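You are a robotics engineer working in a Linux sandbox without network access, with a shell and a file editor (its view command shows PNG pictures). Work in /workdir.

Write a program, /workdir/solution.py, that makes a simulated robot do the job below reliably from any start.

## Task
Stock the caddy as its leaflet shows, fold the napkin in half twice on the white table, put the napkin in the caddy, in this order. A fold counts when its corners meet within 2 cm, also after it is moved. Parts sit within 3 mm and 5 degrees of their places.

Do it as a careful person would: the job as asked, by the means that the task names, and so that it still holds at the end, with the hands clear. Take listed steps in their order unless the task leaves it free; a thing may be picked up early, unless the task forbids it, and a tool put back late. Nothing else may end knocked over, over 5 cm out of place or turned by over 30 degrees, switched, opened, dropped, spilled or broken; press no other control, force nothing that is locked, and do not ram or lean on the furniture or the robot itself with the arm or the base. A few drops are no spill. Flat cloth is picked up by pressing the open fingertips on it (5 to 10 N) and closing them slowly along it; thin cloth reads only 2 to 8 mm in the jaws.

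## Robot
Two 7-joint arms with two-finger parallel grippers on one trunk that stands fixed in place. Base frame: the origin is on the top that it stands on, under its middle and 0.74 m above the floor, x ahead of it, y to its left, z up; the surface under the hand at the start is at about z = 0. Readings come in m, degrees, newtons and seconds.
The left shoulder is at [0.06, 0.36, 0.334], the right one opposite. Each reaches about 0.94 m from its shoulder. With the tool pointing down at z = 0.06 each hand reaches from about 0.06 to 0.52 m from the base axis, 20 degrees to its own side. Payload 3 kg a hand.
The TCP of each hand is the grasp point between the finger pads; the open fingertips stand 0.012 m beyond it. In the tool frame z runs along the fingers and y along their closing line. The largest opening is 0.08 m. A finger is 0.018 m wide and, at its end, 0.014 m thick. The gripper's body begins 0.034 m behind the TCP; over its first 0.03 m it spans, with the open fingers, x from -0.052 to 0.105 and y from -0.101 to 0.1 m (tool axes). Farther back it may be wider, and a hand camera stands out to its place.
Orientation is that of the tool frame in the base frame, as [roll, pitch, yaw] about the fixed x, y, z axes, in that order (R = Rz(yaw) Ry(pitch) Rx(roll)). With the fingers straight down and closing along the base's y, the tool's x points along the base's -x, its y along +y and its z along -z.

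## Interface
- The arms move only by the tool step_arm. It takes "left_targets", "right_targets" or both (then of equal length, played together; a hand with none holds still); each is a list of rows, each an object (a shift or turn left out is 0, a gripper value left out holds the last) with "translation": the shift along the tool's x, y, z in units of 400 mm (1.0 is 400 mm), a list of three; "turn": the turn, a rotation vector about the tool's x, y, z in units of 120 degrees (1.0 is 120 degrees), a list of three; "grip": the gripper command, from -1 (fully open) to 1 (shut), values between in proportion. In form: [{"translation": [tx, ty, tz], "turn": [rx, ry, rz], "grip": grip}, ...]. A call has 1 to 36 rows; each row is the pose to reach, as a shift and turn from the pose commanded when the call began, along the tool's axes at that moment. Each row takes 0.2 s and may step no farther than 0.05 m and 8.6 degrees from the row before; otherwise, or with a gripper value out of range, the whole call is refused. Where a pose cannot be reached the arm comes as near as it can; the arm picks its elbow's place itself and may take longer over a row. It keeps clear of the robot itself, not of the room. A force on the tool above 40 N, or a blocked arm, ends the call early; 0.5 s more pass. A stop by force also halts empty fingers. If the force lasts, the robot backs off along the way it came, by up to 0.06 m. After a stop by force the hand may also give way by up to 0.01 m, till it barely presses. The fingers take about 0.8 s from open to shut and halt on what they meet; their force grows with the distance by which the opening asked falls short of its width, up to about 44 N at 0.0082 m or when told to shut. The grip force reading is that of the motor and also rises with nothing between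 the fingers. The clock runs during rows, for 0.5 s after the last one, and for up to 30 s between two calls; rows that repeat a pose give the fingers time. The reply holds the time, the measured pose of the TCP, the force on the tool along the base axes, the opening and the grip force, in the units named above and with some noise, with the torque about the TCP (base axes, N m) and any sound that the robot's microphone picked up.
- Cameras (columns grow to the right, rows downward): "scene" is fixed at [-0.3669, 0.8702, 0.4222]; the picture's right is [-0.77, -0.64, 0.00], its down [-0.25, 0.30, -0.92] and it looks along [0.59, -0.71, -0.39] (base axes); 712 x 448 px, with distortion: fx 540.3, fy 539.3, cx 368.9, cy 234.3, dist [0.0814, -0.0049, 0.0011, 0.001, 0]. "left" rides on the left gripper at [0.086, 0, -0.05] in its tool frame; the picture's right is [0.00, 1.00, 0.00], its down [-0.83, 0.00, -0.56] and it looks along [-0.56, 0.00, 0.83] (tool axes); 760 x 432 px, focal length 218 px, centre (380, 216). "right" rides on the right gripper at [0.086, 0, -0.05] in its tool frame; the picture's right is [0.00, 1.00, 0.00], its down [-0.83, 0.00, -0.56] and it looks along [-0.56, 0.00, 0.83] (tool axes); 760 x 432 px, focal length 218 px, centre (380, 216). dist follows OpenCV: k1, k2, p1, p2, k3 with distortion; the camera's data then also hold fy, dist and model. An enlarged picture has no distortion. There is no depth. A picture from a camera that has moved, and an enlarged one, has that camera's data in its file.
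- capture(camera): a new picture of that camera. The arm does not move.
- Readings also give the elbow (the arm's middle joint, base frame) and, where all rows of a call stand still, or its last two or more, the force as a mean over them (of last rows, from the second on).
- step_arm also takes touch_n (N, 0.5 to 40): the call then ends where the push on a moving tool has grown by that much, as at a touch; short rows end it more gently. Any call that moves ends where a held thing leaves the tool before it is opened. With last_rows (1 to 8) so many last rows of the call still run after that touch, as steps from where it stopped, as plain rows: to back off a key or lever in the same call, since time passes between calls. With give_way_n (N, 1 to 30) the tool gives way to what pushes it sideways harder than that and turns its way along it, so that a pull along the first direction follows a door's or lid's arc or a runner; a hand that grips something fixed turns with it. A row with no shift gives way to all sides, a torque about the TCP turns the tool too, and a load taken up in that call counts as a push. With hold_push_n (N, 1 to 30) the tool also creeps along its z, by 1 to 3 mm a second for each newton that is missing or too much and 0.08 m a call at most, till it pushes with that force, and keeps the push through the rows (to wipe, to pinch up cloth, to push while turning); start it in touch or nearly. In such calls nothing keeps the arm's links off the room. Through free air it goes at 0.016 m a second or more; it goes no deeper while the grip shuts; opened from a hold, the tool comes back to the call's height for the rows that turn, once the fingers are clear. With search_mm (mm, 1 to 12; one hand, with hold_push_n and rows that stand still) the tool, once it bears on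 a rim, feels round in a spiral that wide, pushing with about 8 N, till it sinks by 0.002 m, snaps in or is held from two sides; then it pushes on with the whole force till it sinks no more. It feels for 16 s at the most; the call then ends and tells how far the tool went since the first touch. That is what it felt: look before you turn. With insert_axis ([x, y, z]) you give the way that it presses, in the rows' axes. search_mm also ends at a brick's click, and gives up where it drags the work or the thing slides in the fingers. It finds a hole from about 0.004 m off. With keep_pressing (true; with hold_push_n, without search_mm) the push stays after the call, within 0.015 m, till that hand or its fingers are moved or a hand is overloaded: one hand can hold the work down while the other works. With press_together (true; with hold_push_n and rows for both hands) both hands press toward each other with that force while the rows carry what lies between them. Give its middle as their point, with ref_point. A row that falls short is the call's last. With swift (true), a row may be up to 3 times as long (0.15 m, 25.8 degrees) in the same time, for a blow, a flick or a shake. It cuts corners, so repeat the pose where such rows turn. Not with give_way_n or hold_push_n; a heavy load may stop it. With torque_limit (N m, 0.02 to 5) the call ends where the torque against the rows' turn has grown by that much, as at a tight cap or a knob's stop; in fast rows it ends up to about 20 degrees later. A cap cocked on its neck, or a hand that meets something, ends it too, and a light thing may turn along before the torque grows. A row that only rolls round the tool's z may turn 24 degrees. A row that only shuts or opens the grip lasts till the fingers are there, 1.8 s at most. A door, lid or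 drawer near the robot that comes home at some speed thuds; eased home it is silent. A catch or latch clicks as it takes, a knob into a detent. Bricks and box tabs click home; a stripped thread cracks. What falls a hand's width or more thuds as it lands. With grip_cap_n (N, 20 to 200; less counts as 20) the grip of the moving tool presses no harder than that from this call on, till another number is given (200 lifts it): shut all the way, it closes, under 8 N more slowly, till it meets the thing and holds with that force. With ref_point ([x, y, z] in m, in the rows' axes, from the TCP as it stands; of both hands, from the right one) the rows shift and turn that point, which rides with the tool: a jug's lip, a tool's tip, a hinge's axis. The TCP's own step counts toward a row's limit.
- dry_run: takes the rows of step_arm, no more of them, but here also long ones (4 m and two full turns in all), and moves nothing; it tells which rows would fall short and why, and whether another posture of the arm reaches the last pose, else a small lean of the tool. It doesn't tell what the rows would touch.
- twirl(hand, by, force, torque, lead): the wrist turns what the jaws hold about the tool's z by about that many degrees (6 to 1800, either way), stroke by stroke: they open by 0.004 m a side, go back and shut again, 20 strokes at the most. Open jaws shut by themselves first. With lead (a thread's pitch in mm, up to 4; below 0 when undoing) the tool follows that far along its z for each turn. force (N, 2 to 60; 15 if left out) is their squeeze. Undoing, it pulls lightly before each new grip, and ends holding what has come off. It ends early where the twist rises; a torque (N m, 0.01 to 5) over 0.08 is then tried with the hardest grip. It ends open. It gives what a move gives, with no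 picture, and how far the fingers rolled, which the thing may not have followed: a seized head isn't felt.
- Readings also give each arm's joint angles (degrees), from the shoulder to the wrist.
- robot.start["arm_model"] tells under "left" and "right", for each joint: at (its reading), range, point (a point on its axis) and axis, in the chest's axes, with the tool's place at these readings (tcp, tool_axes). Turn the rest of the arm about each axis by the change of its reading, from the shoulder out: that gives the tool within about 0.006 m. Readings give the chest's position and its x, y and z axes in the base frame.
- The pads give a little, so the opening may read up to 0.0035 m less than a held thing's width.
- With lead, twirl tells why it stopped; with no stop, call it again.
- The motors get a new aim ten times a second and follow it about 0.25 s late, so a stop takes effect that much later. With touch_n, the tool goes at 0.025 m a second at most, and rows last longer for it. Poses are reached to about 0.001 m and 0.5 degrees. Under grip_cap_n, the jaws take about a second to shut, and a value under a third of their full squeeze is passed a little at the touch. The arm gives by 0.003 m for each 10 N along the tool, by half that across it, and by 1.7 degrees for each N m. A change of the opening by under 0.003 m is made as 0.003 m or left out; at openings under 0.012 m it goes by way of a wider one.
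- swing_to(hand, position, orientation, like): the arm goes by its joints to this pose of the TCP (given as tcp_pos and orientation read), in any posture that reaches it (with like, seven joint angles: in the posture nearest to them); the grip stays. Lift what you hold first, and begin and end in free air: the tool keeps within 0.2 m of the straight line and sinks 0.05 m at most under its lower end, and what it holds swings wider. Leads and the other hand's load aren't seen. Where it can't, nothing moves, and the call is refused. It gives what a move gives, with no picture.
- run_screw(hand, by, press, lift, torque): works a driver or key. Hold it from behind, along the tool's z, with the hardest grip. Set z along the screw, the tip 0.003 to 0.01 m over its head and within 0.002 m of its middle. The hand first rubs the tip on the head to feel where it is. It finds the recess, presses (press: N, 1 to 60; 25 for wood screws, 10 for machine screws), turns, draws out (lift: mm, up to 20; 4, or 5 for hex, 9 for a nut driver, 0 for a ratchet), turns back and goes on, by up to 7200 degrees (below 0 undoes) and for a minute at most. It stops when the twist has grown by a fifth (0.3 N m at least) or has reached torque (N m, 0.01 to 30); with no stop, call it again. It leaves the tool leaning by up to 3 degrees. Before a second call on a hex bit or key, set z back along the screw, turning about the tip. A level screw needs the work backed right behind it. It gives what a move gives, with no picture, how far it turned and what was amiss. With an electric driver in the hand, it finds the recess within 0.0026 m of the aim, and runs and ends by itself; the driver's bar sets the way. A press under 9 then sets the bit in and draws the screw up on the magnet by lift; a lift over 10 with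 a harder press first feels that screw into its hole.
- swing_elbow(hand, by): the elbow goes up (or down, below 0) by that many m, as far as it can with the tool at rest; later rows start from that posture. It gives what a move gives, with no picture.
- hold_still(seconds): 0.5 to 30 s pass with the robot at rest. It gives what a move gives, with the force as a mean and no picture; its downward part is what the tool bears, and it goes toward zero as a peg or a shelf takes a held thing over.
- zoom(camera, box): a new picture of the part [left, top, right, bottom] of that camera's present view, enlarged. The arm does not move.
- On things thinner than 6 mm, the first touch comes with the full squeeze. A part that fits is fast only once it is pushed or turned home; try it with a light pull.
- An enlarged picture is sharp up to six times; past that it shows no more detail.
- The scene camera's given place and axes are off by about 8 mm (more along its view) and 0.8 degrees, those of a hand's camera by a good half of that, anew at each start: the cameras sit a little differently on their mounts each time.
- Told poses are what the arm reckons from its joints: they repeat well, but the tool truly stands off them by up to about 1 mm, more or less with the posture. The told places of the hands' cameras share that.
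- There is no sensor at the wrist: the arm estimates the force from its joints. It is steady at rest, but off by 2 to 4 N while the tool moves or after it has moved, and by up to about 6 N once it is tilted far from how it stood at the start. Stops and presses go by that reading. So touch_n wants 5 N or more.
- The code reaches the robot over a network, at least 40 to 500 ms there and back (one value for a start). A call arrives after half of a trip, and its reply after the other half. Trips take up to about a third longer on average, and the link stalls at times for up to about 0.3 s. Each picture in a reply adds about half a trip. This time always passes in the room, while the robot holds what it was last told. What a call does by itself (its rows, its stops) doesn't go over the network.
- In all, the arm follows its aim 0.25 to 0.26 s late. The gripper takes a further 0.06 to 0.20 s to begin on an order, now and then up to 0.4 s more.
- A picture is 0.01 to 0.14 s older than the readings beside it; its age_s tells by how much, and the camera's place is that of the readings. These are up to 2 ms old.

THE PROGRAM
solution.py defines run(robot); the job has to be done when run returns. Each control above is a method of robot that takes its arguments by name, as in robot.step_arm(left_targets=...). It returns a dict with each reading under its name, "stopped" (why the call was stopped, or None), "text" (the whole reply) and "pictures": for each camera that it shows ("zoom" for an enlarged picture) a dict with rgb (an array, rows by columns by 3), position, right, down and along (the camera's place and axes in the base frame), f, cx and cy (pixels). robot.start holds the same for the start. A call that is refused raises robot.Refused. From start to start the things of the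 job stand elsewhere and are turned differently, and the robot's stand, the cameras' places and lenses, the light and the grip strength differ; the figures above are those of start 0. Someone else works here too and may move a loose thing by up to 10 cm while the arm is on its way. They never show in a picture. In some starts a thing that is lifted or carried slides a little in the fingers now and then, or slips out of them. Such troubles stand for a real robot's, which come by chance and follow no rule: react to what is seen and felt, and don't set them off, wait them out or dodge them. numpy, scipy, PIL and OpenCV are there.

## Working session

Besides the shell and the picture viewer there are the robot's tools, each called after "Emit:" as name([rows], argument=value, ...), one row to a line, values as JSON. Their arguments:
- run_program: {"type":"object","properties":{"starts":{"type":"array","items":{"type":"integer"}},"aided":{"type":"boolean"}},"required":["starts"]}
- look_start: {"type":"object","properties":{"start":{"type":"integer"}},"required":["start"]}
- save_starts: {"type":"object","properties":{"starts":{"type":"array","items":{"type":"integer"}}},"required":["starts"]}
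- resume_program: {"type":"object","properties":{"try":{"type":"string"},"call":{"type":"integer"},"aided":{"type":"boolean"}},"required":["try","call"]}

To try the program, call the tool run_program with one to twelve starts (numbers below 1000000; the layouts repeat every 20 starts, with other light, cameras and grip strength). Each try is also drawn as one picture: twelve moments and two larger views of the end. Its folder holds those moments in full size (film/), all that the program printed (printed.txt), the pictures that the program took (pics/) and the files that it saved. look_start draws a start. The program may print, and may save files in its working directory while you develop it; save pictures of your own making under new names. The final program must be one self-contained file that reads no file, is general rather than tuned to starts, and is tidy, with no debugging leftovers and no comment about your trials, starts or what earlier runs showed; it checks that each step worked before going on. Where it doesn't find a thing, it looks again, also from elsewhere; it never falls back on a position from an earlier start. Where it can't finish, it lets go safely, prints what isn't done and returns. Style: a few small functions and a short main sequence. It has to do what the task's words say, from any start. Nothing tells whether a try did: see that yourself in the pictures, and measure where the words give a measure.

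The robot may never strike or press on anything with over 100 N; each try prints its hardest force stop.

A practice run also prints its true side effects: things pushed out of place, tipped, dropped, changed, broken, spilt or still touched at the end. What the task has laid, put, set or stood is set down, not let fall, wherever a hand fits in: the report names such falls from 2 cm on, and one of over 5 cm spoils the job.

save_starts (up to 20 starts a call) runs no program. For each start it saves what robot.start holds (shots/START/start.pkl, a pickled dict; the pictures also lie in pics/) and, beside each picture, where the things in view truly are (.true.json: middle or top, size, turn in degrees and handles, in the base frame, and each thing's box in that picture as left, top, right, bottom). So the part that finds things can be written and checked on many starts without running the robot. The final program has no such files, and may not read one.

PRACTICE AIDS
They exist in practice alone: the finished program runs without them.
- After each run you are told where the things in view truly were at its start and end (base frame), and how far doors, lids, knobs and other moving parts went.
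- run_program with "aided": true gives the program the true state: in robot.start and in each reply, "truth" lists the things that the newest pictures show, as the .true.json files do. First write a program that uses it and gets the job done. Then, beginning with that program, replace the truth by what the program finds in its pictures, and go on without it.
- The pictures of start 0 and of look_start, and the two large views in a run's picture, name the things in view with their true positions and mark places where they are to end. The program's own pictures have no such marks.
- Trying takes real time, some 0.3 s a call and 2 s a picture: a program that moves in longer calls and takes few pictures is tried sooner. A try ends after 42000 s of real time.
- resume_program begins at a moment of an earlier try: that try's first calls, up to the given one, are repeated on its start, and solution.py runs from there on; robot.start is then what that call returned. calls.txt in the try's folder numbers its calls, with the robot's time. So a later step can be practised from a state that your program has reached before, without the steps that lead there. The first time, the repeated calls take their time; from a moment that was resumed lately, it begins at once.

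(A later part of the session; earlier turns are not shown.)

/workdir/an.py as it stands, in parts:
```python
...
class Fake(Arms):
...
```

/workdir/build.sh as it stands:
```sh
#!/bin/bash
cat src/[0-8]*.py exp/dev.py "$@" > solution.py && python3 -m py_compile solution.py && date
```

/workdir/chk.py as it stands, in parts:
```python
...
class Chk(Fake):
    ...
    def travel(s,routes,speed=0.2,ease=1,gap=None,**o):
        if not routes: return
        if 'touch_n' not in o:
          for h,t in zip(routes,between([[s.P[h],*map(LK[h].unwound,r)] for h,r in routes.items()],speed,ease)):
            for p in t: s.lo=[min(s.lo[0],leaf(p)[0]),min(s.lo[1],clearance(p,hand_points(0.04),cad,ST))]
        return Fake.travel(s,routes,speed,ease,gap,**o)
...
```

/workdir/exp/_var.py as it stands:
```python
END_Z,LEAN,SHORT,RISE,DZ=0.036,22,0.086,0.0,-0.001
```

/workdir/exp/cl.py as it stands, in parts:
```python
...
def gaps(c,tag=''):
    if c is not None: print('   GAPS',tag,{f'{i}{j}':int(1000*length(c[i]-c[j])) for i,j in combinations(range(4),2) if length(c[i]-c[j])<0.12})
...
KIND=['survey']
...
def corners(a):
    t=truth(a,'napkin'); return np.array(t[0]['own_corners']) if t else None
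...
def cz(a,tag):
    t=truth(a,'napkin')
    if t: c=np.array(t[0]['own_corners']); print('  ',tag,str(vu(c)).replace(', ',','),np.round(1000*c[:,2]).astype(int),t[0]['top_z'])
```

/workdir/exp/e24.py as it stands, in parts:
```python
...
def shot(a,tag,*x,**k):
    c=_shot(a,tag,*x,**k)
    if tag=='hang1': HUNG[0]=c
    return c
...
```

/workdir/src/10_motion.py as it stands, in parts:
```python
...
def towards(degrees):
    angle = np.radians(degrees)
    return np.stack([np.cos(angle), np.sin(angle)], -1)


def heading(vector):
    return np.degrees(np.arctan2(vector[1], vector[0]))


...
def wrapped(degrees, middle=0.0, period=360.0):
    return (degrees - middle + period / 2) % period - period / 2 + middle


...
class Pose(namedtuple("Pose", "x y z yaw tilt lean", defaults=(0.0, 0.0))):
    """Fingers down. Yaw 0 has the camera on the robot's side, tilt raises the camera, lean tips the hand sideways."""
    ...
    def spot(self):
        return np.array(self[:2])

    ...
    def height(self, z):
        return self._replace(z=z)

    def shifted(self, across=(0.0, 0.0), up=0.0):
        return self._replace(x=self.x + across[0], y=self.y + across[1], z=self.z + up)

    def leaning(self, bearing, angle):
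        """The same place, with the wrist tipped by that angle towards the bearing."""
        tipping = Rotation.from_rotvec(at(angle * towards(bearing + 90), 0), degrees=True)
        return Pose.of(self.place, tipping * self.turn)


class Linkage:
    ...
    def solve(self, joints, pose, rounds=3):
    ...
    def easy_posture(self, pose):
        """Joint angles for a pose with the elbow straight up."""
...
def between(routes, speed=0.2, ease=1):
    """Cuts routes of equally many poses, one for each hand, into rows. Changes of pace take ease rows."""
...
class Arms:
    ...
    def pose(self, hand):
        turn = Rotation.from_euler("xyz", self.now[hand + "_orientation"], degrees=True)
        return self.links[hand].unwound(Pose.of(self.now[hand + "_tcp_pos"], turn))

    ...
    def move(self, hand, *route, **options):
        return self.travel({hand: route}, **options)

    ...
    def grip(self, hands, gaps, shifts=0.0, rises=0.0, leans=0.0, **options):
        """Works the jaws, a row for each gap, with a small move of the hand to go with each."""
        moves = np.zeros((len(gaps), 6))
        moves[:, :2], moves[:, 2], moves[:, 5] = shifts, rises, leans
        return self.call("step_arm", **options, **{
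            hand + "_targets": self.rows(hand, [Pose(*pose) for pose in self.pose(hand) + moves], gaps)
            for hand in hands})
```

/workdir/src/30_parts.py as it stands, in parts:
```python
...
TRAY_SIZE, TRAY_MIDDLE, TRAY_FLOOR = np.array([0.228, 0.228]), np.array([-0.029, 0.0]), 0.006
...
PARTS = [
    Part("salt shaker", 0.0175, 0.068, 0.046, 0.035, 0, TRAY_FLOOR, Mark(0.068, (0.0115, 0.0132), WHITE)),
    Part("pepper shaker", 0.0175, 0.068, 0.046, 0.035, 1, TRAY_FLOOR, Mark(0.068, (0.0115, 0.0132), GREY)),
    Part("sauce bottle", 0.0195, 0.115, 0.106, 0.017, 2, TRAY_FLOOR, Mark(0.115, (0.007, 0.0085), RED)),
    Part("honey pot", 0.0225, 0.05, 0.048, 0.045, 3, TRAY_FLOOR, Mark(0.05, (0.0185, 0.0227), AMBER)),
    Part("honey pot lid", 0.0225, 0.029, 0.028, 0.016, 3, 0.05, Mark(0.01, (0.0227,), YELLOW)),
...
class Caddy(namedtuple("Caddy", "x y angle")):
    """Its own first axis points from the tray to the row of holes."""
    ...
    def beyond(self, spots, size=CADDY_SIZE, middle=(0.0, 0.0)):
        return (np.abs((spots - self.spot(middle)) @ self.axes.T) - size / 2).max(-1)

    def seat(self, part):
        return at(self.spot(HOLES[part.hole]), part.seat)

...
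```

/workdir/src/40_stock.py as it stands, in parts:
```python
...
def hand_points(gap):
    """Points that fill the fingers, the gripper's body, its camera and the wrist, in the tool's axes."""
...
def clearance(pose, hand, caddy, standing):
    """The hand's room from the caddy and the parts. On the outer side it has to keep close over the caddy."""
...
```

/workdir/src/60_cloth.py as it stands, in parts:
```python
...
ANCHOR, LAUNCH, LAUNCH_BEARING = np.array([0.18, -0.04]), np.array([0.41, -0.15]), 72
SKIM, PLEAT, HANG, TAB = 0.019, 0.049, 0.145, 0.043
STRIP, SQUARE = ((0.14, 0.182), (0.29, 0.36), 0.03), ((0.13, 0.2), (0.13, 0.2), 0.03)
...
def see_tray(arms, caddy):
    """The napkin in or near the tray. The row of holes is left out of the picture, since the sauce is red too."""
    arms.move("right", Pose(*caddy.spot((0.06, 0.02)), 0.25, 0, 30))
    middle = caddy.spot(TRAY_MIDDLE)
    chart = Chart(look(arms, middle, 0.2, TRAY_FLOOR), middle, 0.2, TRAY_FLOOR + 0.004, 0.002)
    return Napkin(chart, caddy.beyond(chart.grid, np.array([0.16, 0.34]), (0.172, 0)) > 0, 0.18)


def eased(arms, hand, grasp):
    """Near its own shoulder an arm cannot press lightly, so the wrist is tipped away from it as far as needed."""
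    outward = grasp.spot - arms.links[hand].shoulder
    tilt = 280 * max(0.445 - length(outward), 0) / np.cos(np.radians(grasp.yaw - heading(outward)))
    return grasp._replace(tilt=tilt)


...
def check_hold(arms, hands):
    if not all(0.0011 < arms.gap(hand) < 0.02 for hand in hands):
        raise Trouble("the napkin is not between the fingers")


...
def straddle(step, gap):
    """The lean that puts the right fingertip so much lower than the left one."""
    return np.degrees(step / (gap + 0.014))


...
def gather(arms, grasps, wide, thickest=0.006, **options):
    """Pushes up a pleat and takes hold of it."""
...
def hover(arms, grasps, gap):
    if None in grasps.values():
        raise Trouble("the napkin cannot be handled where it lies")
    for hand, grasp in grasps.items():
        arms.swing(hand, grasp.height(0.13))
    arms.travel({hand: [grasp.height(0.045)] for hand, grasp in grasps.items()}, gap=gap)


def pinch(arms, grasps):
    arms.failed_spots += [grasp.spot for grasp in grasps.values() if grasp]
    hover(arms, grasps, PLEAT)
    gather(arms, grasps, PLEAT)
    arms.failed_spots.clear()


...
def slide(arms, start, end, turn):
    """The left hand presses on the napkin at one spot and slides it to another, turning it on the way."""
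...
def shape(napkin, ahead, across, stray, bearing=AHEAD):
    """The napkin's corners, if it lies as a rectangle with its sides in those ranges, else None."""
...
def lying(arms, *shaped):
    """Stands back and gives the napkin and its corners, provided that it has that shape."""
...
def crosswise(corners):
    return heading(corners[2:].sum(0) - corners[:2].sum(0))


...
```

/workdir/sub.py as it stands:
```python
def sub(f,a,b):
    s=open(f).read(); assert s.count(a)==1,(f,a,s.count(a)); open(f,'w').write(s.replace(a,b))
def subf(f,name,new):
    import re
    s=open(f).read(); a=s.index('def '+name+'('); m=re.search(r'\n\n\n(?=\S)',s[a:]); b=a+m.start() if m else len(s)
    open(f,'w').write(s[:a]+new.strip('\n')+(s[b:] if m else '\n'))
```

View /workdir/view/m.jpg

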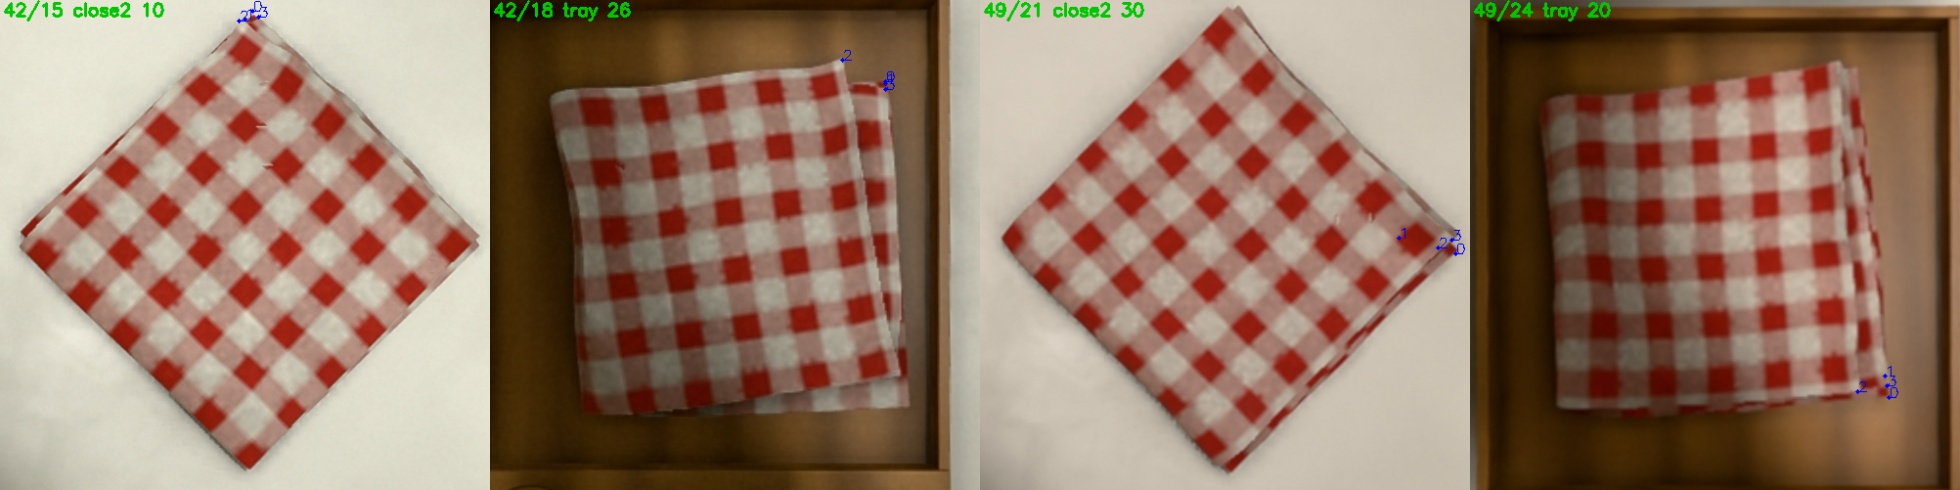

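```bash
cd /workdir; python3 - <<'E'
import pickle
L=pickle.load(open('runs/094_start42/log.pkl','rb')); M=pickle.load(open('runs/094_start42/meta.pkl','rb'))
for m in M:
    if m[1] in('close2','fold3','pinch3','tray'): print(m[0],m[1],L[m[0]-1][2]['time_s'])
E
grep -n "" runs/094_start42/calls.txt | sed -n '1,3p;345,420p' | cut -c1-100; grep -A8 "pinch ('right', \[-2" runs/094_start49/printed.txt | cut -c1-150|head -20; cat rs.sh p.sh var.sh
```

```text
310 close2 536.4
331 fold3 572.6
337 pinch3 582.9
343 tray 595.4
1:1 1.9 s swing_to
2:2 4.3 s step_arm
3:3 4.3 s capture
345:345 597.0 s zoom
346:346 599.4 s step_arm
347:347 600.2 s step_arm
348:348 606.1 s step_arm
349:349 608.0 s step_arm
350:350 615.4 s step_arm
351:351 616.6 s step_arm
352:352 617.8 s step_arm
353:353 620.0 s swing_to
354:354 620.0 s zoom
355:355 622.7 s swing_to
356:356 625.1 s swing_to
357:357 626.3 s step_arm
358:358 627.1 s step_arm
359:359 633.2 s step_arm
360:360 635.0 s step_arm
361:361 635.7 s swing_to
362:362 638.9 s step_arm
363:363 641.0 s step_arm
364:364 646.3 s step_arm
365:365 648.8 s swing_to
366:366 648.9 s zoom
367:367 651.3 s swing_to
368:368 653.2 s step_arm
369:369 654.0 s step_arm
370:370 660.2 s step_arm
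371:371 662.1 s step_arm
372:372 665.6 s step_arm
373:373 668.1 s step_arm
374:374 671.5 s step_arm
375:375 675.2 s step_arm
376:376 676.8 s step_arm
377:377 678.2 s step_arm
378:378 680.0 s step_arm
379:379 682.1 s swing_to
380:380 682.2 s zoom
381:381 684.8 s swing_to
382:382 688.4 s step_arm
383:383 690.7 s step_arm
384:384 695.9 s step_arm
385:385 698.4 s swing_to
386:386 698.5 s zoom
387:387 702.9 s swing_to
388:388 704.1 s step_arm
389:389 704.8 s step_arm
390:390 709.0 s step_arm
391:391 710.8 s step_arm
392:392 712.1 s step_arm
393:393 712.8 s step_arm
394:394 714.2 s step_arm
395:395 717.7 s swing_to
396:396 717.8 s zoom
397:397 721.0 s swing_to
398:398 722.1 s step_arm
399:399 722.9 s step_arm
400:400 729.0 s step_arm
401:401 730.8 s step_arm
402:402 734.4 s step_arm
403:403 736.5 s step_arm
404:404 739.8 s step_arm
405:405 743.6 s step_arm
406:406 745.2 s step_arm
407:407 746.9 s step_arm
408:408 748.8 s step_arm
409:409 752.9 s swing_to
410:410 752.9 s zoom
411:411 754.3 s step_arm
412:412 755.5 s step_arm
413:413 756.9 s swing_to
414:414 757.7 s swing_to
415:415 757.7 s zoom
416:416 759.7 s swing_to
417:417 761.9 s swing_to
418:418 763.1 s step_arm
419:419 764.0 s step_arm
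420:420 769.9 s step_arm
   pinch ('right', [-24, -55], -19, 20, 0.0053, 22) 888
   T pinch3 [[130, -61], [104, -46], [117, -60], [129, -55]] z [ 7  1 15 11] open 0.22 top 0.036
   GAPS  {'01': 31, '02': 15, '03': 7, '12': 23, '13': 28, '23': 14}
   T tray [[-178, -241], [-187, -236], [-190, -252], [-183, -238]] z [15  7 19 19] open 0.26 top 0.029
   GAPS TRAY {'01': 13, '02': 16, '03': 7, '12': 20, '13': 13, '23': 15}
   shape [160, 167, 174, 163] [1, 12, 2, 14] 9 dg 9
TIME 902.2 [-0.0223 -0.0312 -0.0297 -0.012 ]
   T fetch [[-178, -241], [-187, -236], [-190, -252], [-183, -238]] z [15  7 19 19] open 0.26 top 0.029
   pinch ('right', [-292, -260], -25, 34, 0.0017, 32) 916
   T spread [[-71, -125], [64, -70], [28, -29], [11, 48]] z [10 10 25  1] open 0.22 top 0.062
   A0.23
   reshut [('left', 0.0051, 3.9)]
   pinch ('left', [74, -38], -165, 0, 0.0019, 18) 955
   T spread [[48, 146], [132, 246], [105, 168], [80, -46]] z [ 6  1 23  1] open 0.3 top 0.087
   A0.34
   pinch ('right', [40, 50], 62, 0, 0.002, 32) 983
   taut 0.327 [-6, 7]
#!/bin/bash
date; for d in runs/$1*; do echo $d; grep -E -v "^[. ]*$|^   T " $d/printed.txt | cut -c1-250; done; rm -f view/m.jpg; python3 -c "
from show import *
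show(sorted(glob.glob('runs/$1*')),${2:-0.62})"
#!/bin/bash
date; for d in runs/$1*; do echo $d; grep -E -v "^[. ]*$|^   T |side" $d/printed.txt | cut -c1-200; done; rm -f view/m.jpg; python3 pv.py "$@"
#!/bin/bash
echo "$2" > exp/_var.py; ./build.sh exp/mounts.py exp/cl.py exp/$1.py exp/_var.py
```

```bash
cd /workdir && cat > exp/z1.py <<'E'
def report(a,tag):
    cz(a,tag); gaps(corners(a),tag)
def stow_p(arms, corners, caddy):
    inward = heading(corners[1] - corners[0]) + 90
    pinch(arms, {"right": eased(arms, "right", Pose(*(corners[:2].mean(0) + DEPTH * towards(inward)), 0, inward))})
    shot(arms,'pinch3'); report(arms,'pinch')
    def station(ahead,z,lean): return Pose(*caddy.spot(TRAY_MIDDLE + (0, ahead)), z, caddy.angle + 90, 20).leaning(0,lean)
    arms.move("right", arms.pose("right").height(0.03), station(0.22,0.04,10), station(0.14,HIGH,10), speed=0.07)
    check_hold(arms, ["right"]); shot(arms,'gate'); report(arms,'gate')
    arms.move("right", station(0.04,HIGH,10), speed=0.07); shot(arms,'over'); report(arms,'over')
    arms.move("right", station(-0.02,0.04,5), station(-0.066,0.026,0), speed=0.07); shot(arms,'in'); report(arms,'in')
    arms.grip(["right"],[0.02,0.04,0.06,0.07])
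    report(arms,'open')
    arms.move("right", arms.pose("right").shifted(up=0.05), arms.pose("right").height(0.2))
def stow_q(arms, corners, caddy):
    yaw = heading(corners[1] - corners[0])
    inward = towards(yaw + 90)
    grasps = {"right": Pose(*(corners[:2].mean(0) + 0.0155 * inward), 0, yaw, 20, straddle(0.002, 0.061))}
    hover(arms, grasps, 0.061)
    gather(arms, grasps, 0.061, 0.012, pinning=inward, step=0.002)
    shot(arms,'pinch3'); report(arms,'pinch')
    gate = Pose(*caddy.spot(TRAY_MIDDLE + (0, 0.17)), 0.05, caddy.angle - 8, 20)
    inside = Pose(*caddy.spot(TRAY_MIDDLE + (0, -0.02)), 0.05, caddy.angle, 20, -8)
    end = Pose(*caddy.spot(TRAY_MIDDLE + (0, -0.058)), 0.032, caddy.angle, 20, -4)
    arms.move("right", arms.pose("right").height(0.03), gate, speed=0.07)
    check_hold(arms, ["right"])
    arms.move("right", inside, end, speed=0.07); shot(arms,'in'); report(arms,'in')
    arms.grip(["right"],[0.04]); report(arms,'open')
    arms.move("right", end.shifted((0,0.03),-0.002)._replace(lean=0),end.shifted((0,0.06),-0.005)._replace(lean=0),speed=0.06); report(arms,'pushed')
    arms.move("right", arms.pose("right").shifted(up=0.05), end.height(0.2))
def main(a):
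    global CAP
    CAP=1e9
    a.mount=np.array([0.00318, 0.00478, -0.00572, 0.00089, -0.00144, MZ]); caddy=Caddy(0.3566,-0.517,-0.72); KIND[0]='fold2'
    q=lying(a,*SQUARE)[1]
    slide(a,q.mean(0),LAUNCH,wrapped(LAUNCH_BEARING-crosswise(q))); KIND[0]='fold3'
    STOW(a,lying(a,*SQUARE,LAUNCH_BEARING-90)[1],caddy); KIND[0]='tray'
    n=see_tray(a,caddy); report(a,'TRAY'); q=shape(n,*SQUARE,caddy.angle); print('TIME',a.now['time_s'],None if q is None else caddy.beyond(q,TRAY_SIZE,TRAY_MIDDLE))
E
grep CADDY runs/094_start42/printed.txt; cat > t22.py <<'E'
from an import *
caddy=Caddy(0.357,-0.52,0.); L=LK['right']; standing={p:caddy.seat(p) for p in PARTS}
def station(ahead,z,lean): return Pose(*caddy.spot(TRAY_MIDDLE + (0, ahead)), z, caddy.angle + 90, 20).leaning(0,lean)
g=eased(Fake({}),'right',Pose(*(np.array([.40,-.025])-0.068*towards(76)),0.014,76)); print(g)
tr=between([[g,g.height(.03),station(.22,.04,10),station(.14,.07,10),station(.04,.07,10),station(-.02,.04,5),station(-.066,.026,0),station(-.066,.2,0)]],0.15)[0]
j=L.easy_posture(g); lo,hi=L.model['range'].T
for p in tr:
    j=L.solve(j,p); hp=hand_points(0.07); print(np.round(p,3).tolist(),j.round(),np.minimum(j-lo,hi-j).min().round(),round(clearance(p,hp,caddy,standing),4))
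E
python3 t22.py
```

```text
CADDY Caddy(x=np.float64(0.3566070029496804), y=np.float64(-0.5169825036456539), angle=np.float64(-0.7240435200258446)) [0.00318, 0.00478, -0.00572, 0.00089, -0.00144, -0.00059]
Pose(x=np.float64(0.38354931109922263), y=np.float64(-0.09098010938676776), z=0.014, yaw=76, tilt=np.float64(8.450326414469028), lean=0.0)
[0.384, -0.091, 0.03, 76.0, 8.45, 0.0] [ 41.  21.  -1. 146. -13.  21. -24.] 28.0 0.206
[0.377, -0.117, 0.031, 78.202, 9.854, 1.328] [ 39.  19.  -1. 149. -14.  21. -27.] 25.0 0.1808
[0.37, -0.143, 0.032, 80.404, 11.259, 2.657] [ 37.  17.  -2. 151. -15.  22. -31.] 23.0 0.1559
[0.363, -0.169, 0.034, 82.606, 12.663, 3.985] [ 36.  15.  -3. 154. -16.  23. -34.] 20.0 0.1313
[0.356, -0.195, 0.035, 84.808, 14.067, 5.314] [ 35.  14.  -5. 157. -18.  23. -36.] 17.0 0.1069
[0.349, -0.222, 0.036, 87.01, 15.471, 6.642] [ 34.  12.  -7. 159. -21.  24. -39.] 15.0 0.0849
[0.342, -0.248, 0.038, 89.212, 16.875, 7.971] [ 33.  11.  -9. 161. -25.  25. -40.] 13.0 0.0813
[0.335, -0.274, 0.039, 91.414, 18.279, 9.299] [ 32.  10. -12. 163. -29.  25. -42.] 11.0 0.08
[0.328, -0.3, 0.04, 93.616, 19.683, 10.628] [ 31.   9. -15. 165. -34.  26. -43.] 9.0 0.0821
[0.328, -0.327, 0.05, 93.616, 19.683, 10.628] [ 29.   6. -18. 166. -38.  27. -45.] 8.0 0.0568
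[0.328, -0.353, 0.06, 93.616, 19.683, 10.628] [ 26.   2. -21. 168. -42.  28. -47.] 6.0 0.0341
[0.328, -0.38, 0.07, 93.616, 19.683, 10.628] [ 23.  -1. -24. 169. -45.  29. -50.] 5.0 0.0254
[0.328, -0.405, 0.07, 93.616, 19.683, 10.628] [ 21.  -1. -27. 169. -49.  29. -51.] 5.0 0.0249
[0.328, -0.43, 0.07, 93.616, 19.683, 10.628] [ 18.  -0. -30. 168. -53.  28. -53.] 6.0 0.022
[0.328, -0.455, 0.07, 93.616, 19.683, 10.628] [ 15.   0. -32. 168. -56.  26. -55.] 6.0 0.0226
[0.328, -0.48, 0.07, 93.616, 19.683, 10.628] [ 13.   1. -35. 167. -59.  25. -57.] 7.0 0.0227
[0.328, -0.5, 0.06, 93.017, 19.763, 8.858] [ 10.   5. -37. 165. -66.  20. -54.] 9.0 0.022
[0.328, -0.52, 0.05, 92.417, 19.842, 7.089] [  9.  10. -40. 163. -73.  15. -50.] 11.0 0.0228
[0.328, -0.54, 0.04, 91.817, 19.921, 5.319] [  7.  15. -42. 160. -82.   9. -43.] 14.0 0.0234
[0.328, -0.563, 0.033, 90.908, 19.96, 2.66] [  6.  21. -45. 155. -97.   3. -30.] 19.0 0.0254
[0.328, -0.586, 0.026, 90.0, 20.0, 0.0] [  -2.   25.  -40.  148. -118.    0.  -10.] 26.0 0.011
[0.328, -0.586, 0.055, 90.0, 20.0, 0.0] [  17.   25.  -60.  153. -103.   -6.  -25.] 21.0 0.011
[0.328, -0.586, 0.084, 90.0, 20.0, 0.0] [  36.   39.  -79.  152. -105.  -23.  -18.] 10.0 0.011
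[0.328, -0.586, 0.113, 90.0, 20.0, 0.0] [  42.   43.  -87.  151. -110.  -29.  -12.] 4.0 0.011
[0.328, -0.586, 0.142, 90.0, 20.0, 0.0] [  46.   46.  -93.  149. -115.  -35.   -8.] -2.0 0.011
[0.328, -0.586, 0.171, 90.0, 20.0, 0.0] [  49.   48.  -98.  148. -119.  -40.   -5.] -7.0 0.011
[0.328, -0.586, 0.2, 90.0, 20.0, 0.0] [  51.   51. -103.  146. -122.  -44.   -3.] -11.0 0.011
```

```bash
cd /workdir && python3 - <<'E'
from sub import *
f='exp/z1.py'
sub(f,"caddy.angle + 90, 20).leaning(0,lean)","caddy.angle + 90, 10, lean)")
sub(f,"station(0.22,0.04,10), station(0.14,HIGH,10)","station(0.22,0.04,12), station(0.14,HIGH,12)")
sub(f,"station(0.04,HIGH,10)","station(0.04,HIGH,12)")
sub(f,"station(-0.02,0.04,5), station(-0.066,0.026,0)","station(-0.015,0.04,12), station(-0.057,0.03,10)")
sub(f,"[0.02,0.04,0.06,0.07]","[0.02,0.04,0.05]")
sub(f,'''arms.pose("right").shifted(up=0.05), arms.pose("right").height(0.2))''','''arms.pose("right").shifted(up=0.05), Pose(*caddy.spot(),0.2,60,15,15))''')
sub(f,"MZ]","-0.00059]")
f='t22.py'
sub(f,"caddy.angle + 90, 20).leaning(0,lean)","caddy.angle + 90, 10, lean)")
sub(f,"station(.22,.04,10),station(.14,.07,10),station(.04,.07,10),station(-.02,.04,5),station(-.066,.026,0),station(-.066,.2,0)","station(.22,.04,12),station(.14,.07,12),station(.04,.07,12),station(-.015,.04,12),station(-.057,.03,10),station(-.057,.08,10),Pose(*caddy.spot(),0.2,60,15,15),Pose(*caddy.spot((0.06, 0.02)), 0.25, 0, 30)")
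E
python3 t22.py | tail -28; ./var.sh z1 "DEPTH=0.015; HIGH=0.06; STOW=stow_p; LAUNCH=np.array([0.40,-0.025]); LAUNCH_BEARING=76"
```

```text
[0.328, -0.327, 0.05, 90.0, 10.0, 12.0] [ 17.   4. -10. 168. -20.  22. -62.] 6.0 0.0459
[0.328, -0.353, 0.06, 90.0, 10.0, 12.0] [ 15.   1. -13. 169. -23.  23. -65.] 5.0 0.034
[0.328, -0.38, 0.07, 90.0, 10.0, 12.0] [ 12.  -1. -16. 170. -26.  25. -67.] 4.0 0.0251
[0.328, -0.405, 0.07, 90.0, 10.0, 12.0] [  9.  -1. -19. 170. -30.  25. -70.] 4.0 0.022
[0.328, -0.43, 0.07, 90.0, 10.0, 12.0] [  7.  -1. -21. 169. -32.  24. -72.] 5.0 0.0219
[0.328, -0.455, 0.07, 90.0, 10.0, 12.0] [  4.   0. -24. 168. -34.  24. -75.] 6.0 0.0208
[0.328, -0.48, 0.07, 90.0, 10.0, 12.0] [  2.   1. -26. 167. -36.  23. -78.] 7.0 0.0211
[0.328, -0.498, 0.06, 90.0, 10.0, 12.0] [  0.   5. -27. 166. -37.  20. -80.] 8.0 0.0196
[0.328, -0.517, 0.05, 90.0, 10.0, 12.0] [ -1.   8. -28. 164. -37.  18. -82.] 10.0 0.0173
[0.328, -0.535, 0.04, 90.0, 10.0, 12.0] [ -3.  12. -29. 162. -37.  15. -84.] 12.0 0.0153
[0.328, -0.556, 0.035, 90.0, 10.0, 11.0] [ -5.  14. -30. 161. -37.  12. -87.] 13.0 0.0156
[0.328, -0.577, 0.03, 90.0, 10.0, 10.0] [ -8.  17. -30. 159. -36.  10. -90.] 15.0 0.0069
[0.328, -0.577, 0.055, 90.0, 10.0, 10.0] [ -8.  10. -30. 161. -36.  15. -92.] 13.0 0.0069
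[0.328, -0.577, 0.08, 90.0, 10.0, 10.0] [ -8.   4. -31. 162. -37.  20. -93.] 12.0 0.0069
[0.334, -0.566, 0.104, 84.0, 11.0, 11.0] [ -6.  -2. -30. 161. -34.  29. -87.] 13.0 0.0173
[0.34, -0.554, 0.128, 78.0, 12.0, 12.0] [ -4.  -7. -28. 160. -31.  37. -81.] 14.0 0.014
[0.345, -0.543, 0.152, 72.0, 13.0, 13.0] [ -3. -11. -26. 159. -28.  45. -76.] 15.0 0.0314
[0.351, -0.531, 0.176, 66.0, 14.0, 14.0] [ -2. -13. -24. 156. -24.  53. -71.] 18.0 0.0484
[0.357, -0.52, 0.2, 60.0, 15.0, 15.0] [ -1. -15. -22. 154. -21.  60. -66.] 20.0 0.0638
[0.364, -0.518, 0.206, 53.333, 16.667, 13.333] [ -1. -15. -21. 152. -20.  61. -60.] 22.0 0.0628
[0.37, -0.516, 0.211, 46.667, 18.333, 11.667] [ -1. -14. -20. 151. -19.  62. -53.] 23.0 0.0637
[0.377, -0.513, 0.217, 40.0, 20.0, 10.0] [ -2. -14. -19. 149. -18.  64. -47.] 25.0 0.0705
[0.384, -0.511, 0.222, 33.333, 21.667, 8.333] [ -2. -12. -18. 147. -17.  66. -41.] 27.0 0.0748
[0.39, -0.509, 0.228, 26.667, 23.333, 6.667] [ -2. -11. -17. 145. -16.  68. -34.] 29.0 0.0745
[0.397, -0.507, 0.233, 20.0, 25.0, 5.0] [ -2. -10. -16. 143. -14.  71. -29.] 31.0 0.0753
[0.404, -0.504, 0.239, 13.333, 26.667, 3.333] [ -2.  -8. -16. 140. -13.  73. -23.] 34.0 0.0772
[0.41, -0.502, 0.244, 6.667, 28.333, 1.667] [ -2.  -7. -15. 137. -11.  76. -18.] 37.0 0.0802
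[0.417, -0.5, 0.25, 0.0, 30.0, 0.0] [ -2.  -5. -15. 134. -10.  79. -12.] 40.0 0.084
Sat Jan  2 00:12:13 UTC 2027
```

Emit:
resume_program(try="094_start42", call=310, aided=true)

```text
start 42: the program ran to its end; ended at 584 s after 29 calls; force stops 0; side effects: none; picture: runs/095_start42/film.png
truly, at the start (base frame, m): white salt shaker middle [0.402, -0.447, 0.04], turned 90.0 degrees; black pepper shaker middle [0.402, -0.52, 0.04], turned 90.0 degrees; hot sauce bottle middle [0.402, -0.593, 0.064], turned -90.0 degrees; honey pot middle [0.328, -0.56, 0.031], turned 90.0 degrees; honey pot lid middle [0.328, -0.48, 0.021], turned 90.0 degrees; steel shaker cap middle [0.254, -0.447, 0.014], turned 90.0 degrees; steel shaker cap middle [0.254, -0.52, 0.014], turned 90.0 degrees; black sauce cap middle [0.254, -0.593, 0.015], turned 90.0 degrees; napkin middle [0.411, -0.239, 0.024], its own corners [[0.364, -0.354, 0.004], [0.411, -0.261, 0.001], [0.502, -0.132, 0.001], [0.342, -0.228, 0.006]], 22% lying open; white table top [0.365, -0.085, 0.0], turned -90.0 degrees; caddy top [0.328, -0.52, 0.006], turned -90.0 degrees; leaflet middle [0.632, 0.228, 0.133], turned -94.0 degrees; wooden table caddy middle [0.357, -0.52, 0.011], turned -90.0 degrees; folded beige shorts middle [0.346, 0.325, 0.024], turned -89.0 degrees; blue shorts middle [0.334, 0.352, 0.04], its own corners (two of the hem, then the upper outer ends) [[0.391, 0.168, 0.034], [0.407, 0.186, 0.042], [0.487, 0.3, 0.033], [0.487, 0.289, 0.042]], the middle of its top edge [0.495, 0.48, 0.048], 33% lying open
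truly, at the end (base frame, m): white salt shaker middle [0.478, -0.432, 0.04], turned 90.0 degrees; black pepper shaker middle [0.478, -0.49, 0.04], turned 89.0 degrees; hot sauce bottle middle [0.478, -0.549, 0.064], turned -91.0 degrees; honey pot middle [0.477, -0.606, 0.031], turned 90.0 degrees; honey pot lid middle [0.477, -0.605, 0.065], turned 90.0 degrees; steel shaker cap middle [0.478, -0.432, 0.072], turned 90.0 degrees; steel shaker cap middle [0.478, -0.49, 0.072], turned 89.0 degrees; black sauce cap middle [0.478, -0.549, 0.115], turned 90.0 degrees; napkin middle [0.331, -0.503, 0.009], its own corners [[0.278, -0.406, 0.019], [0.277, -0.407, 0.007], [0.267, -0.422, 0.018], [0.283, -0.406, 0.022]], 26% lying open; white table top [0.365, -0.085, 0.0], turned -90.0 degrees; caddy top [0.328, -0.52, 0.006], turned -90.0 degrees; wooden table caddy middle [0.357, -0.52, 0.011], turned -90.0 degrees; blue shorts middle [0.334, 0.352, 0.04], its own corners (two of the hem, then the upper outer ends) [[0.391, 0.168, 0.034], [0.407, 0.186, 0.042], [0.487, 0.3, 0.033], [0.487, 0.289, 0.042]], the middle of its top edge [0.495, 0.48, 0.048], 33% lying open; folded beige shorts middle [0.346, 0.325, 0.024], turned -89.0 degrees; folded grey shorts middle [0.338, 0.322, 0.008], turned -91.0 degrees; leaflet middle [0.632, 0.228, 0.133], turned -94.0 degrees
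```

```bash
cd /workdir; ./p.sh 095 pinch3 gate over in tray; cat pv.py
```

```text
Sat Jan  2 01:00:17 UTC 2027
runs/095_start42
   shape [171, 167, 164, 170] [7, 1, 2, 0] 5 dg -8
   slid [1, 32] [86, 71] -58
   shape [171, 166, 164, 171] [7, 1, 2, 1] 5 dg -9
   pinch ('right', [27, 32], 79, 10, 0.0018, 35) 568
   pinch [[115,179],[109,177],[96,177],[117,176]] [1 1 4 2] 0.03
   GAPS pinch {'01': 5, '02': 19, '03': 3, '12': 13, '13': 7, '23': 20}
   gate [[-118,-4],[-124,-7],[-143,-9],[-116,-8]] [1 1 1 2] 0.058
   GAPS gate {'01': 6, '02': 25, '03': 4, '12': 19, '13': 7, '23': 26}
   over [[-195,-74],[-200,-78],[-221,-82],[-193,-77]] [1 1 5 2] 0.06
   GAPS over {'01': 6, '02': 27, '03': 4, '12': 21, '13': 7, '23': 28}
   in [[-252,-142],[-254,-142],[-273,-148],[-249,-145]] [19  7 14 22] 0.048
   GAPS in {'01': 12, '02': 22, '03': 5, '12': 21, '13': 16, '23': 26}
   open [[-252,-142],[-254,-142],[-271,-147],[-249,-145]] [19  7 18 22] 0.027
   GAPS open {'01': 12, '02': 19, '03': 5, '12': 21, '13': 16, '23': 22}
   TRAY [[-252,-142],[-254,-142],[-271,-147],[-249,-145]] [19  7 18 22] 0.027
   GAPS TRAY {'01': 12, '02': 19, '03': 5, '12': 21, '13': 16, '23': 22}
   shape [159, 163, 166, 163] [3, 3, 7, 2] 5 dg 7
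TIME 584.2 [-0.0193 -0.0236 -0.0103  0.0008]
real 231.91916155815125 00:50:35
from sq import *
import sys
def pv(ds,cols=5,scale=0.85,kinds=None):
    ims=[]
    for d in ds:
        s=int(d.split('start')[1])
        for k,p,f,tr in metas(d):
            if k=='survey' or (kinds and k not in kinds): continue
            pic=loadpic(f); v=View(pic,np.array(MOUNTS.get(s,[0]*6),float)); im=np.ascontiguousarray(pic['rgb'])
            for t in [t for t in tr or [] if t['name']=='napkin']:
                for i,q in enumerate(t['own_corners']):
                    u=tuple(int(x) for x in v.pixels(np.array(q))); cv2.circle(im,u,2,(0,0,255),-1); cv2.putText(im,str(i),(u[0]+5+9*i,u[1]),0,0.5,(0,0,255),1)
            h,w=im.shape[:2]; im=np.ascontiguousarray(im[:432,max(0,w//2-216):w//2+216]); cv2.putText(im,f'{d[5:8]}/{s} {k}',(5,20),0,0.7,(0,255,0),2); ims.append(im)
    sheet(ims,cols,scale=scale)
if __name__=='__main__': pv(sorted(glob.glob(f'runs/{sys.argv[1]}*')),kinds=sys.argv[2:] or None)
```

View /workdir/view/m.jpg

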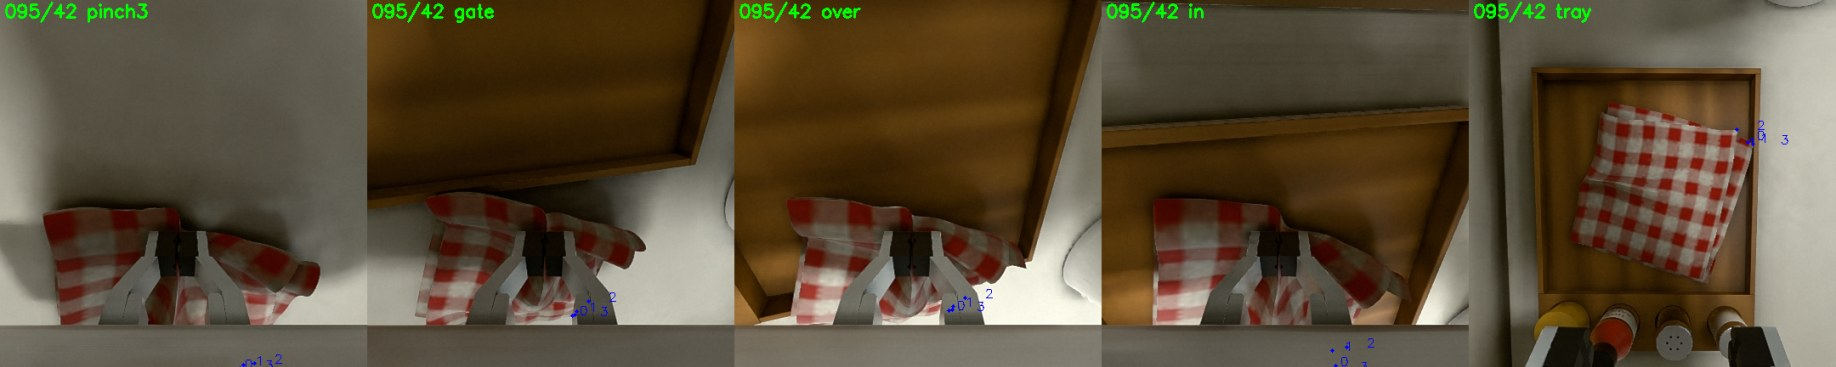

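```bash
cd /workdir && ./var.sh z1 "DEPTH=0.004; HIGH=0.055; STOW=stow_p; LAUNCH=np.array([0.40,-0.025]); LAUNCH_BEARING=76"
```

```text
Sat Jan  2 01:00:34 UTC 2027
```

Emit:
resume_program(try="094_start42", call=310, aided=true)

```text
start 42: the program ran to its end; ended at 599 s after 35 calls; force stops 0; side effects: none; picture: runs/096_start42/film.png
truly, at the start (base frame, m): white salt shaker middle [0.402, -0.447, 0.04], turned 90.0 degrees; black pepper shaker middle [0.402, -0.52, 0.04], turned 90.0 degrees; hot sauce bottle middle [0.402, -0.593, 0.064], turned -90.0 degrees; honey pot middle [0.328, -0.56, 0.031], turned 90.0 degrees; honey pot lid middle [0.328, -0.48, 0.021], turned 90.0 degrees; steel shaker cap middle [0.254, -0.447, 0.014], turned 90.0 degrees; steel shaker cap middle [0.254, -0.52, 0.014], turned 90.0 degrees; black sauce cap middle [0.254, -0.593, 0.015], turned 90.0 degrees; napkin middle [0.411, -0.239, 0.024], its own corners [[0.364, -0.354, 0.004], [0.411, -0.261, 0.001], [0.502, -0.132, 0.001], [0.342, -0.228, 0.006]], 22% lying open; white table top [0.365, -0.085, 0.0], turned -90.0 degrees; caddy top [0.328, -0.52, 0.006], turned -90.0 degrees; leaflet middle [0.632, 0.228, 0.133], turned -94.0 degrees; wooden table caddy middle [0.357, -0.52, 0.011], turned -90.0 degrees; folded beige shorts middle [0.346, 0.325, 0.024], turned -89.0 degrees; blue shorts middle [0.334, 0.352, 0.04], its own corners (two of the hem, then the upper outer ends) [[0.391, 0.168, 0.034], [0.407, 0.186, 0.042], [0.487, 0.3, 0.033], [0.487, 0.289, 0.042]], the middle of its top edge [0.495, 0.48, 0.048], 33% lying open
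truly, at the end (base frame, m): white salt shaker middle [0.478, -0.432, 0.04], turned 90.0 degrees; black pepper shaker middle [0.478, -0.49, 0.04], turned 89.0 degrees; hot sauce bottle middle [0.478, -0.549, 0.064], turned -91.0 degrees; honey pot middle [0.477, -0.606, 0.031], turned 90.0 degrees; honey pot lid middle [0.477, -0.605, 0.065], turned 90.0 degrees; steel shaker cap middle [0.478, -0.432, 0.072], turned 90.0 degrees; steel shaker cap middle [0.478, -0.49, 0.072], turned 89.0 degrees; black sauce cap middle [0.478, -0.549, 0.115], turned 90.0 degrees; napkin middle [0.322, -0.488, 0.012], its own corners [[0.264, -0.396, 0.031], [0.262, -0.4, 0.027], [0.252, -0.418, 0.021], [0.268, -0.397, 0.031]], 25% lying open; white table top [0.365, -0.085, 0.0], turned -90.0 degrees; caddy top [0.328, -0.52, 0.006], turned -90.0 degrees; wooden table caddy middle [0.357, -0.52, 0.011], turned -90.0 degrees; blue shorts middle [0.334, 0.352, 0.04], its own corners (two of the hem, then the upper outer ends) [[0.391, 0.168, 0.034], [0.407, 0.186, 0.042], [0.487, 0.3, 0.033], [0.487, 0.289, 0.042]], the middle of its top edge [0.495, 0.48, 0.048], 33% lying open; folded beige shorts middle [0.346, 0.325, 0.024], turned -89.0 degrees; folded grey shorts middle [0.338, 0.322, 0.008], turned -91.0 degrees; leaflet middle [0.632, 0.228, 0.133], turned -94.0 degrees
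```

```bash
cd /workdir && ./p.sh 096 pinch3 gate over in tray
```

```text
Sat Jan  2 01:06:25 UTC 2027
runs/096_start42
   shape [171, 168, 164, 171] [7, 1, 2, 0] 5 dg -7
   slid [1, 32] [86, 71] -58
   shape [171, 165, 163, 172] [7, 1, 1, 0] 6 dg -8
   reshut [('right', 0.0069, 29.4)]
   reshut [('right', 0.0071, 28.6)]
   reshut [('right', 0.0018, 5.3)]
   pinch ('right', [19, 25], 79, 13, 0.0018, 9) 582
   pinch [[111,188],[106,185],[93,182],[113,185]] [1 1 7 2] 0.021
   GAPS pinch {'01': 5, '02': 19, '03': 4, '12': 14, '13': 7, '23': 21}
   gate [[-128,21],[-133,17],[-150,8],[-126,17]] [1 1 6 2] 0.056
   GAPS gate {'01': 6, '02': 25, '03': 4, '12': 19, '13': 6, '23': 25}
   over [[-195,-50],[-200,-54],[-221,-66],[-193,-55]] [1 1 7 2] 0.057
   GAPS over {'01': 6, '02': 31, '03': 4, '12': 25, '13': 7, '23': 30}
   in [[-257,-125],[-261,-127],[-281,-135],[-254,-128]] [30 27 21 31] 0.036
   GAPS in {'01': 5, '02': 27, '03': 4, '12': 22, '13': 8, '23': 29}
   open [[-257,-125],[-261,-127],[-280,-135],[-254,-129]] [31 27 21 31] 0.033
   GAPS open {'01': 6, '02': 26, '03': 4, '12': 21, '13': 7, '23': 28}
   TRAY [[-257,-125],[-261,-127],[-280,-135],[-254,-129]] [31 27 21 31] 0.032
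   GAPS TRAY {'01': 6, '02': 26, '03': 4, '12': 21, '13': 7, '23': 28}
   shape [164, 146, 169, 170] [11, 15, 8, 2] 14 dg -15
TIME 598.7 [-0.0124 -0.0522 -0.0203  0.0083]
real 299.97240138053894 01:05:58
```

View /workdir/view/m.jpg

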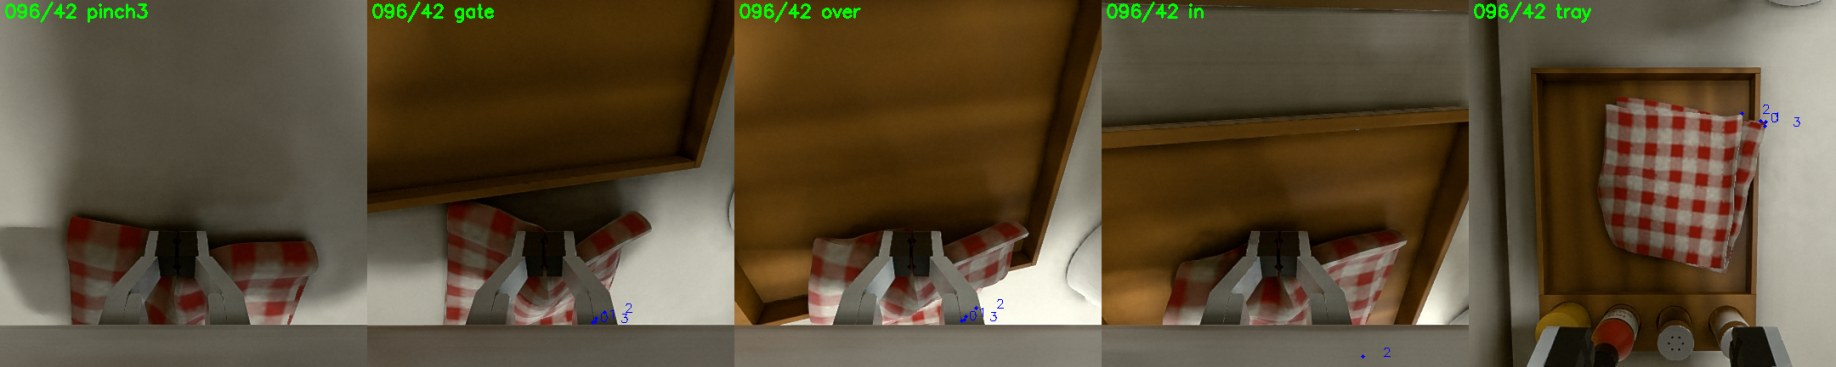

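```bash
cd /workdir && python3 - <<'E'
from sub import *
f='exp/z1.py'
sub(f,'''    pinch(arms, {"right": eased(arms, "right", Pose(*(corners[:2].mean(0) + DEPTH * towards(inward)), 0, inward))})
''','''    g={"right": eased(arms, "right", Pose(*(corners[:2].mean(0) + DEPTH * towards(inward)), 0, inward))}
    hover(arms,g,PLEAT); gather(arms,g,PLEAT,0.012)
''')
sub(f,"def station(ahead,z,lean): return Pose(*caddy.spot(TRAY_MIDDLE + (0, ahead)), z, caddy.angle + 90, 10, lean)","def station(ahead,z,lean,tilt=10): return Pose(*caddy.spot(TRAY_MIDDLE + (0, ahead)), z, caddy.angle + 90, tilt, lean)")
sub(f,"station(-0.015,0.04,12), station(-0.057,0.03,10)","station(-0.03,0.045,14,15), station(-0.076,0.034,16,20)")
sub(f,"[0.02,0.04,0.05]","[0.02,0.04]")
f='t22.py'
sub(f,"def station(ahead,z,lean): return Pose(*caddy.spot(TRAY_MIDDLE + (0, ahead)), z, caddy.angle + 90, 10, lean)","def station(ahead,z,lean,tilt=10): return Pose(*caddy.spot(TRAY_MIDDLE + (0, ahead)), z, caddy.angle + 90, tilt, lean)")
sub(f,"station(-.015,.04,12),station(-.057,.03,10),station(-.057,.08,10)","station(-0.03,0.045,14,15), station(-0.076,0.034,16,20),station(-0.076,0.084,16,20)")
sub(f,"hand_points(0.07)","hand_points(0.04)")
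E
python3 t22.py | tail -22 | head -14; ./var.sh z1 "DEPTH=0.004; HIGH=0.055; STOW=stow_p; LAUNCH=np.array([0.40,-0.025]); LAUNCH_BEARING=76"
```

```text
[0.328, -0.48, 0.07, 90.0, 10.0, 12.0] [  2.   1. -26. 167. -36.  23. -78.] 7.0 0.0211
[0.328, -0.503, 0.062, 90.0, 11.667, 12.667] [  1.   5. -27. 165. -40.  22. -77.] 9.0 0.0194
[0.328, -0.527, 0.053, 90.0, 13.333, 13.333] [ -1.   8. -29. 163. -43.  21. -76.] 11.0 0.0159
[0.328, -0.55, 0.045, 90.0, 15.0, 14.0] [ -1.  12. -31. 160. -46.  19. -75.] 14.0 0.0134
[0.328, -0.573, 0.04, 90.0, 17.5, 15.0] [ -1.  15. -33. 158. -49.  19. -73.] 16.0 0.0117
[0.328, -0.596, 0.034, 90.0, 20.0, 16.0] [ -1.  19. -35. 155. -52.  19. -71.] 19.0 -0.0011
[0.328, -0.596, 0.059, 90.0, 20.0, 16.0] [ -1.  12. -35. 157. -51.  24. -74.] 17.0 -0.0011
[0.328, -0.596, 0.084, 90.0, 20.0, 16.0] [ -0.   6. -36. 158. -51.  29. -76.] 16.0 -0.0011
[0.334, -0.581, 0.107, 84.0, 19.0, 15.8] [  1.   0. -34. 158. -43.  36. -76.] 16.0 0.0105
[0.34, -0.566, 0.13, 78.0, 18.0, 15.6] [  2.  -5. -33. 157. -37.  43. -75.] 17.0 0.0125
[0.345, -0.55, 0.154, 72.0, 17.0, 15.4] [  3.  -9. -31. 156. -31.  50. -72.] 18.0 0.0265
[0.351, -0.535, 0.177, 66.0, 16.0, 15.2] [  4. -13. -30. 155. -27.  55. -69.] 19.0 0.0506
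[0.357, -0.52, 0.2, 60.0, 15.0, 15.0] [  5. -16. -28. 154. -23.  61. -65.] 20.0 0.0682
[0.364, -0.518, 0.206, 53.333, 16.667, 13.333] [  5. -16. -27. 152. -21.  62. -58.] 22.0 0.0714
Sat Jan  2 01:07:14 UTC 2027
```

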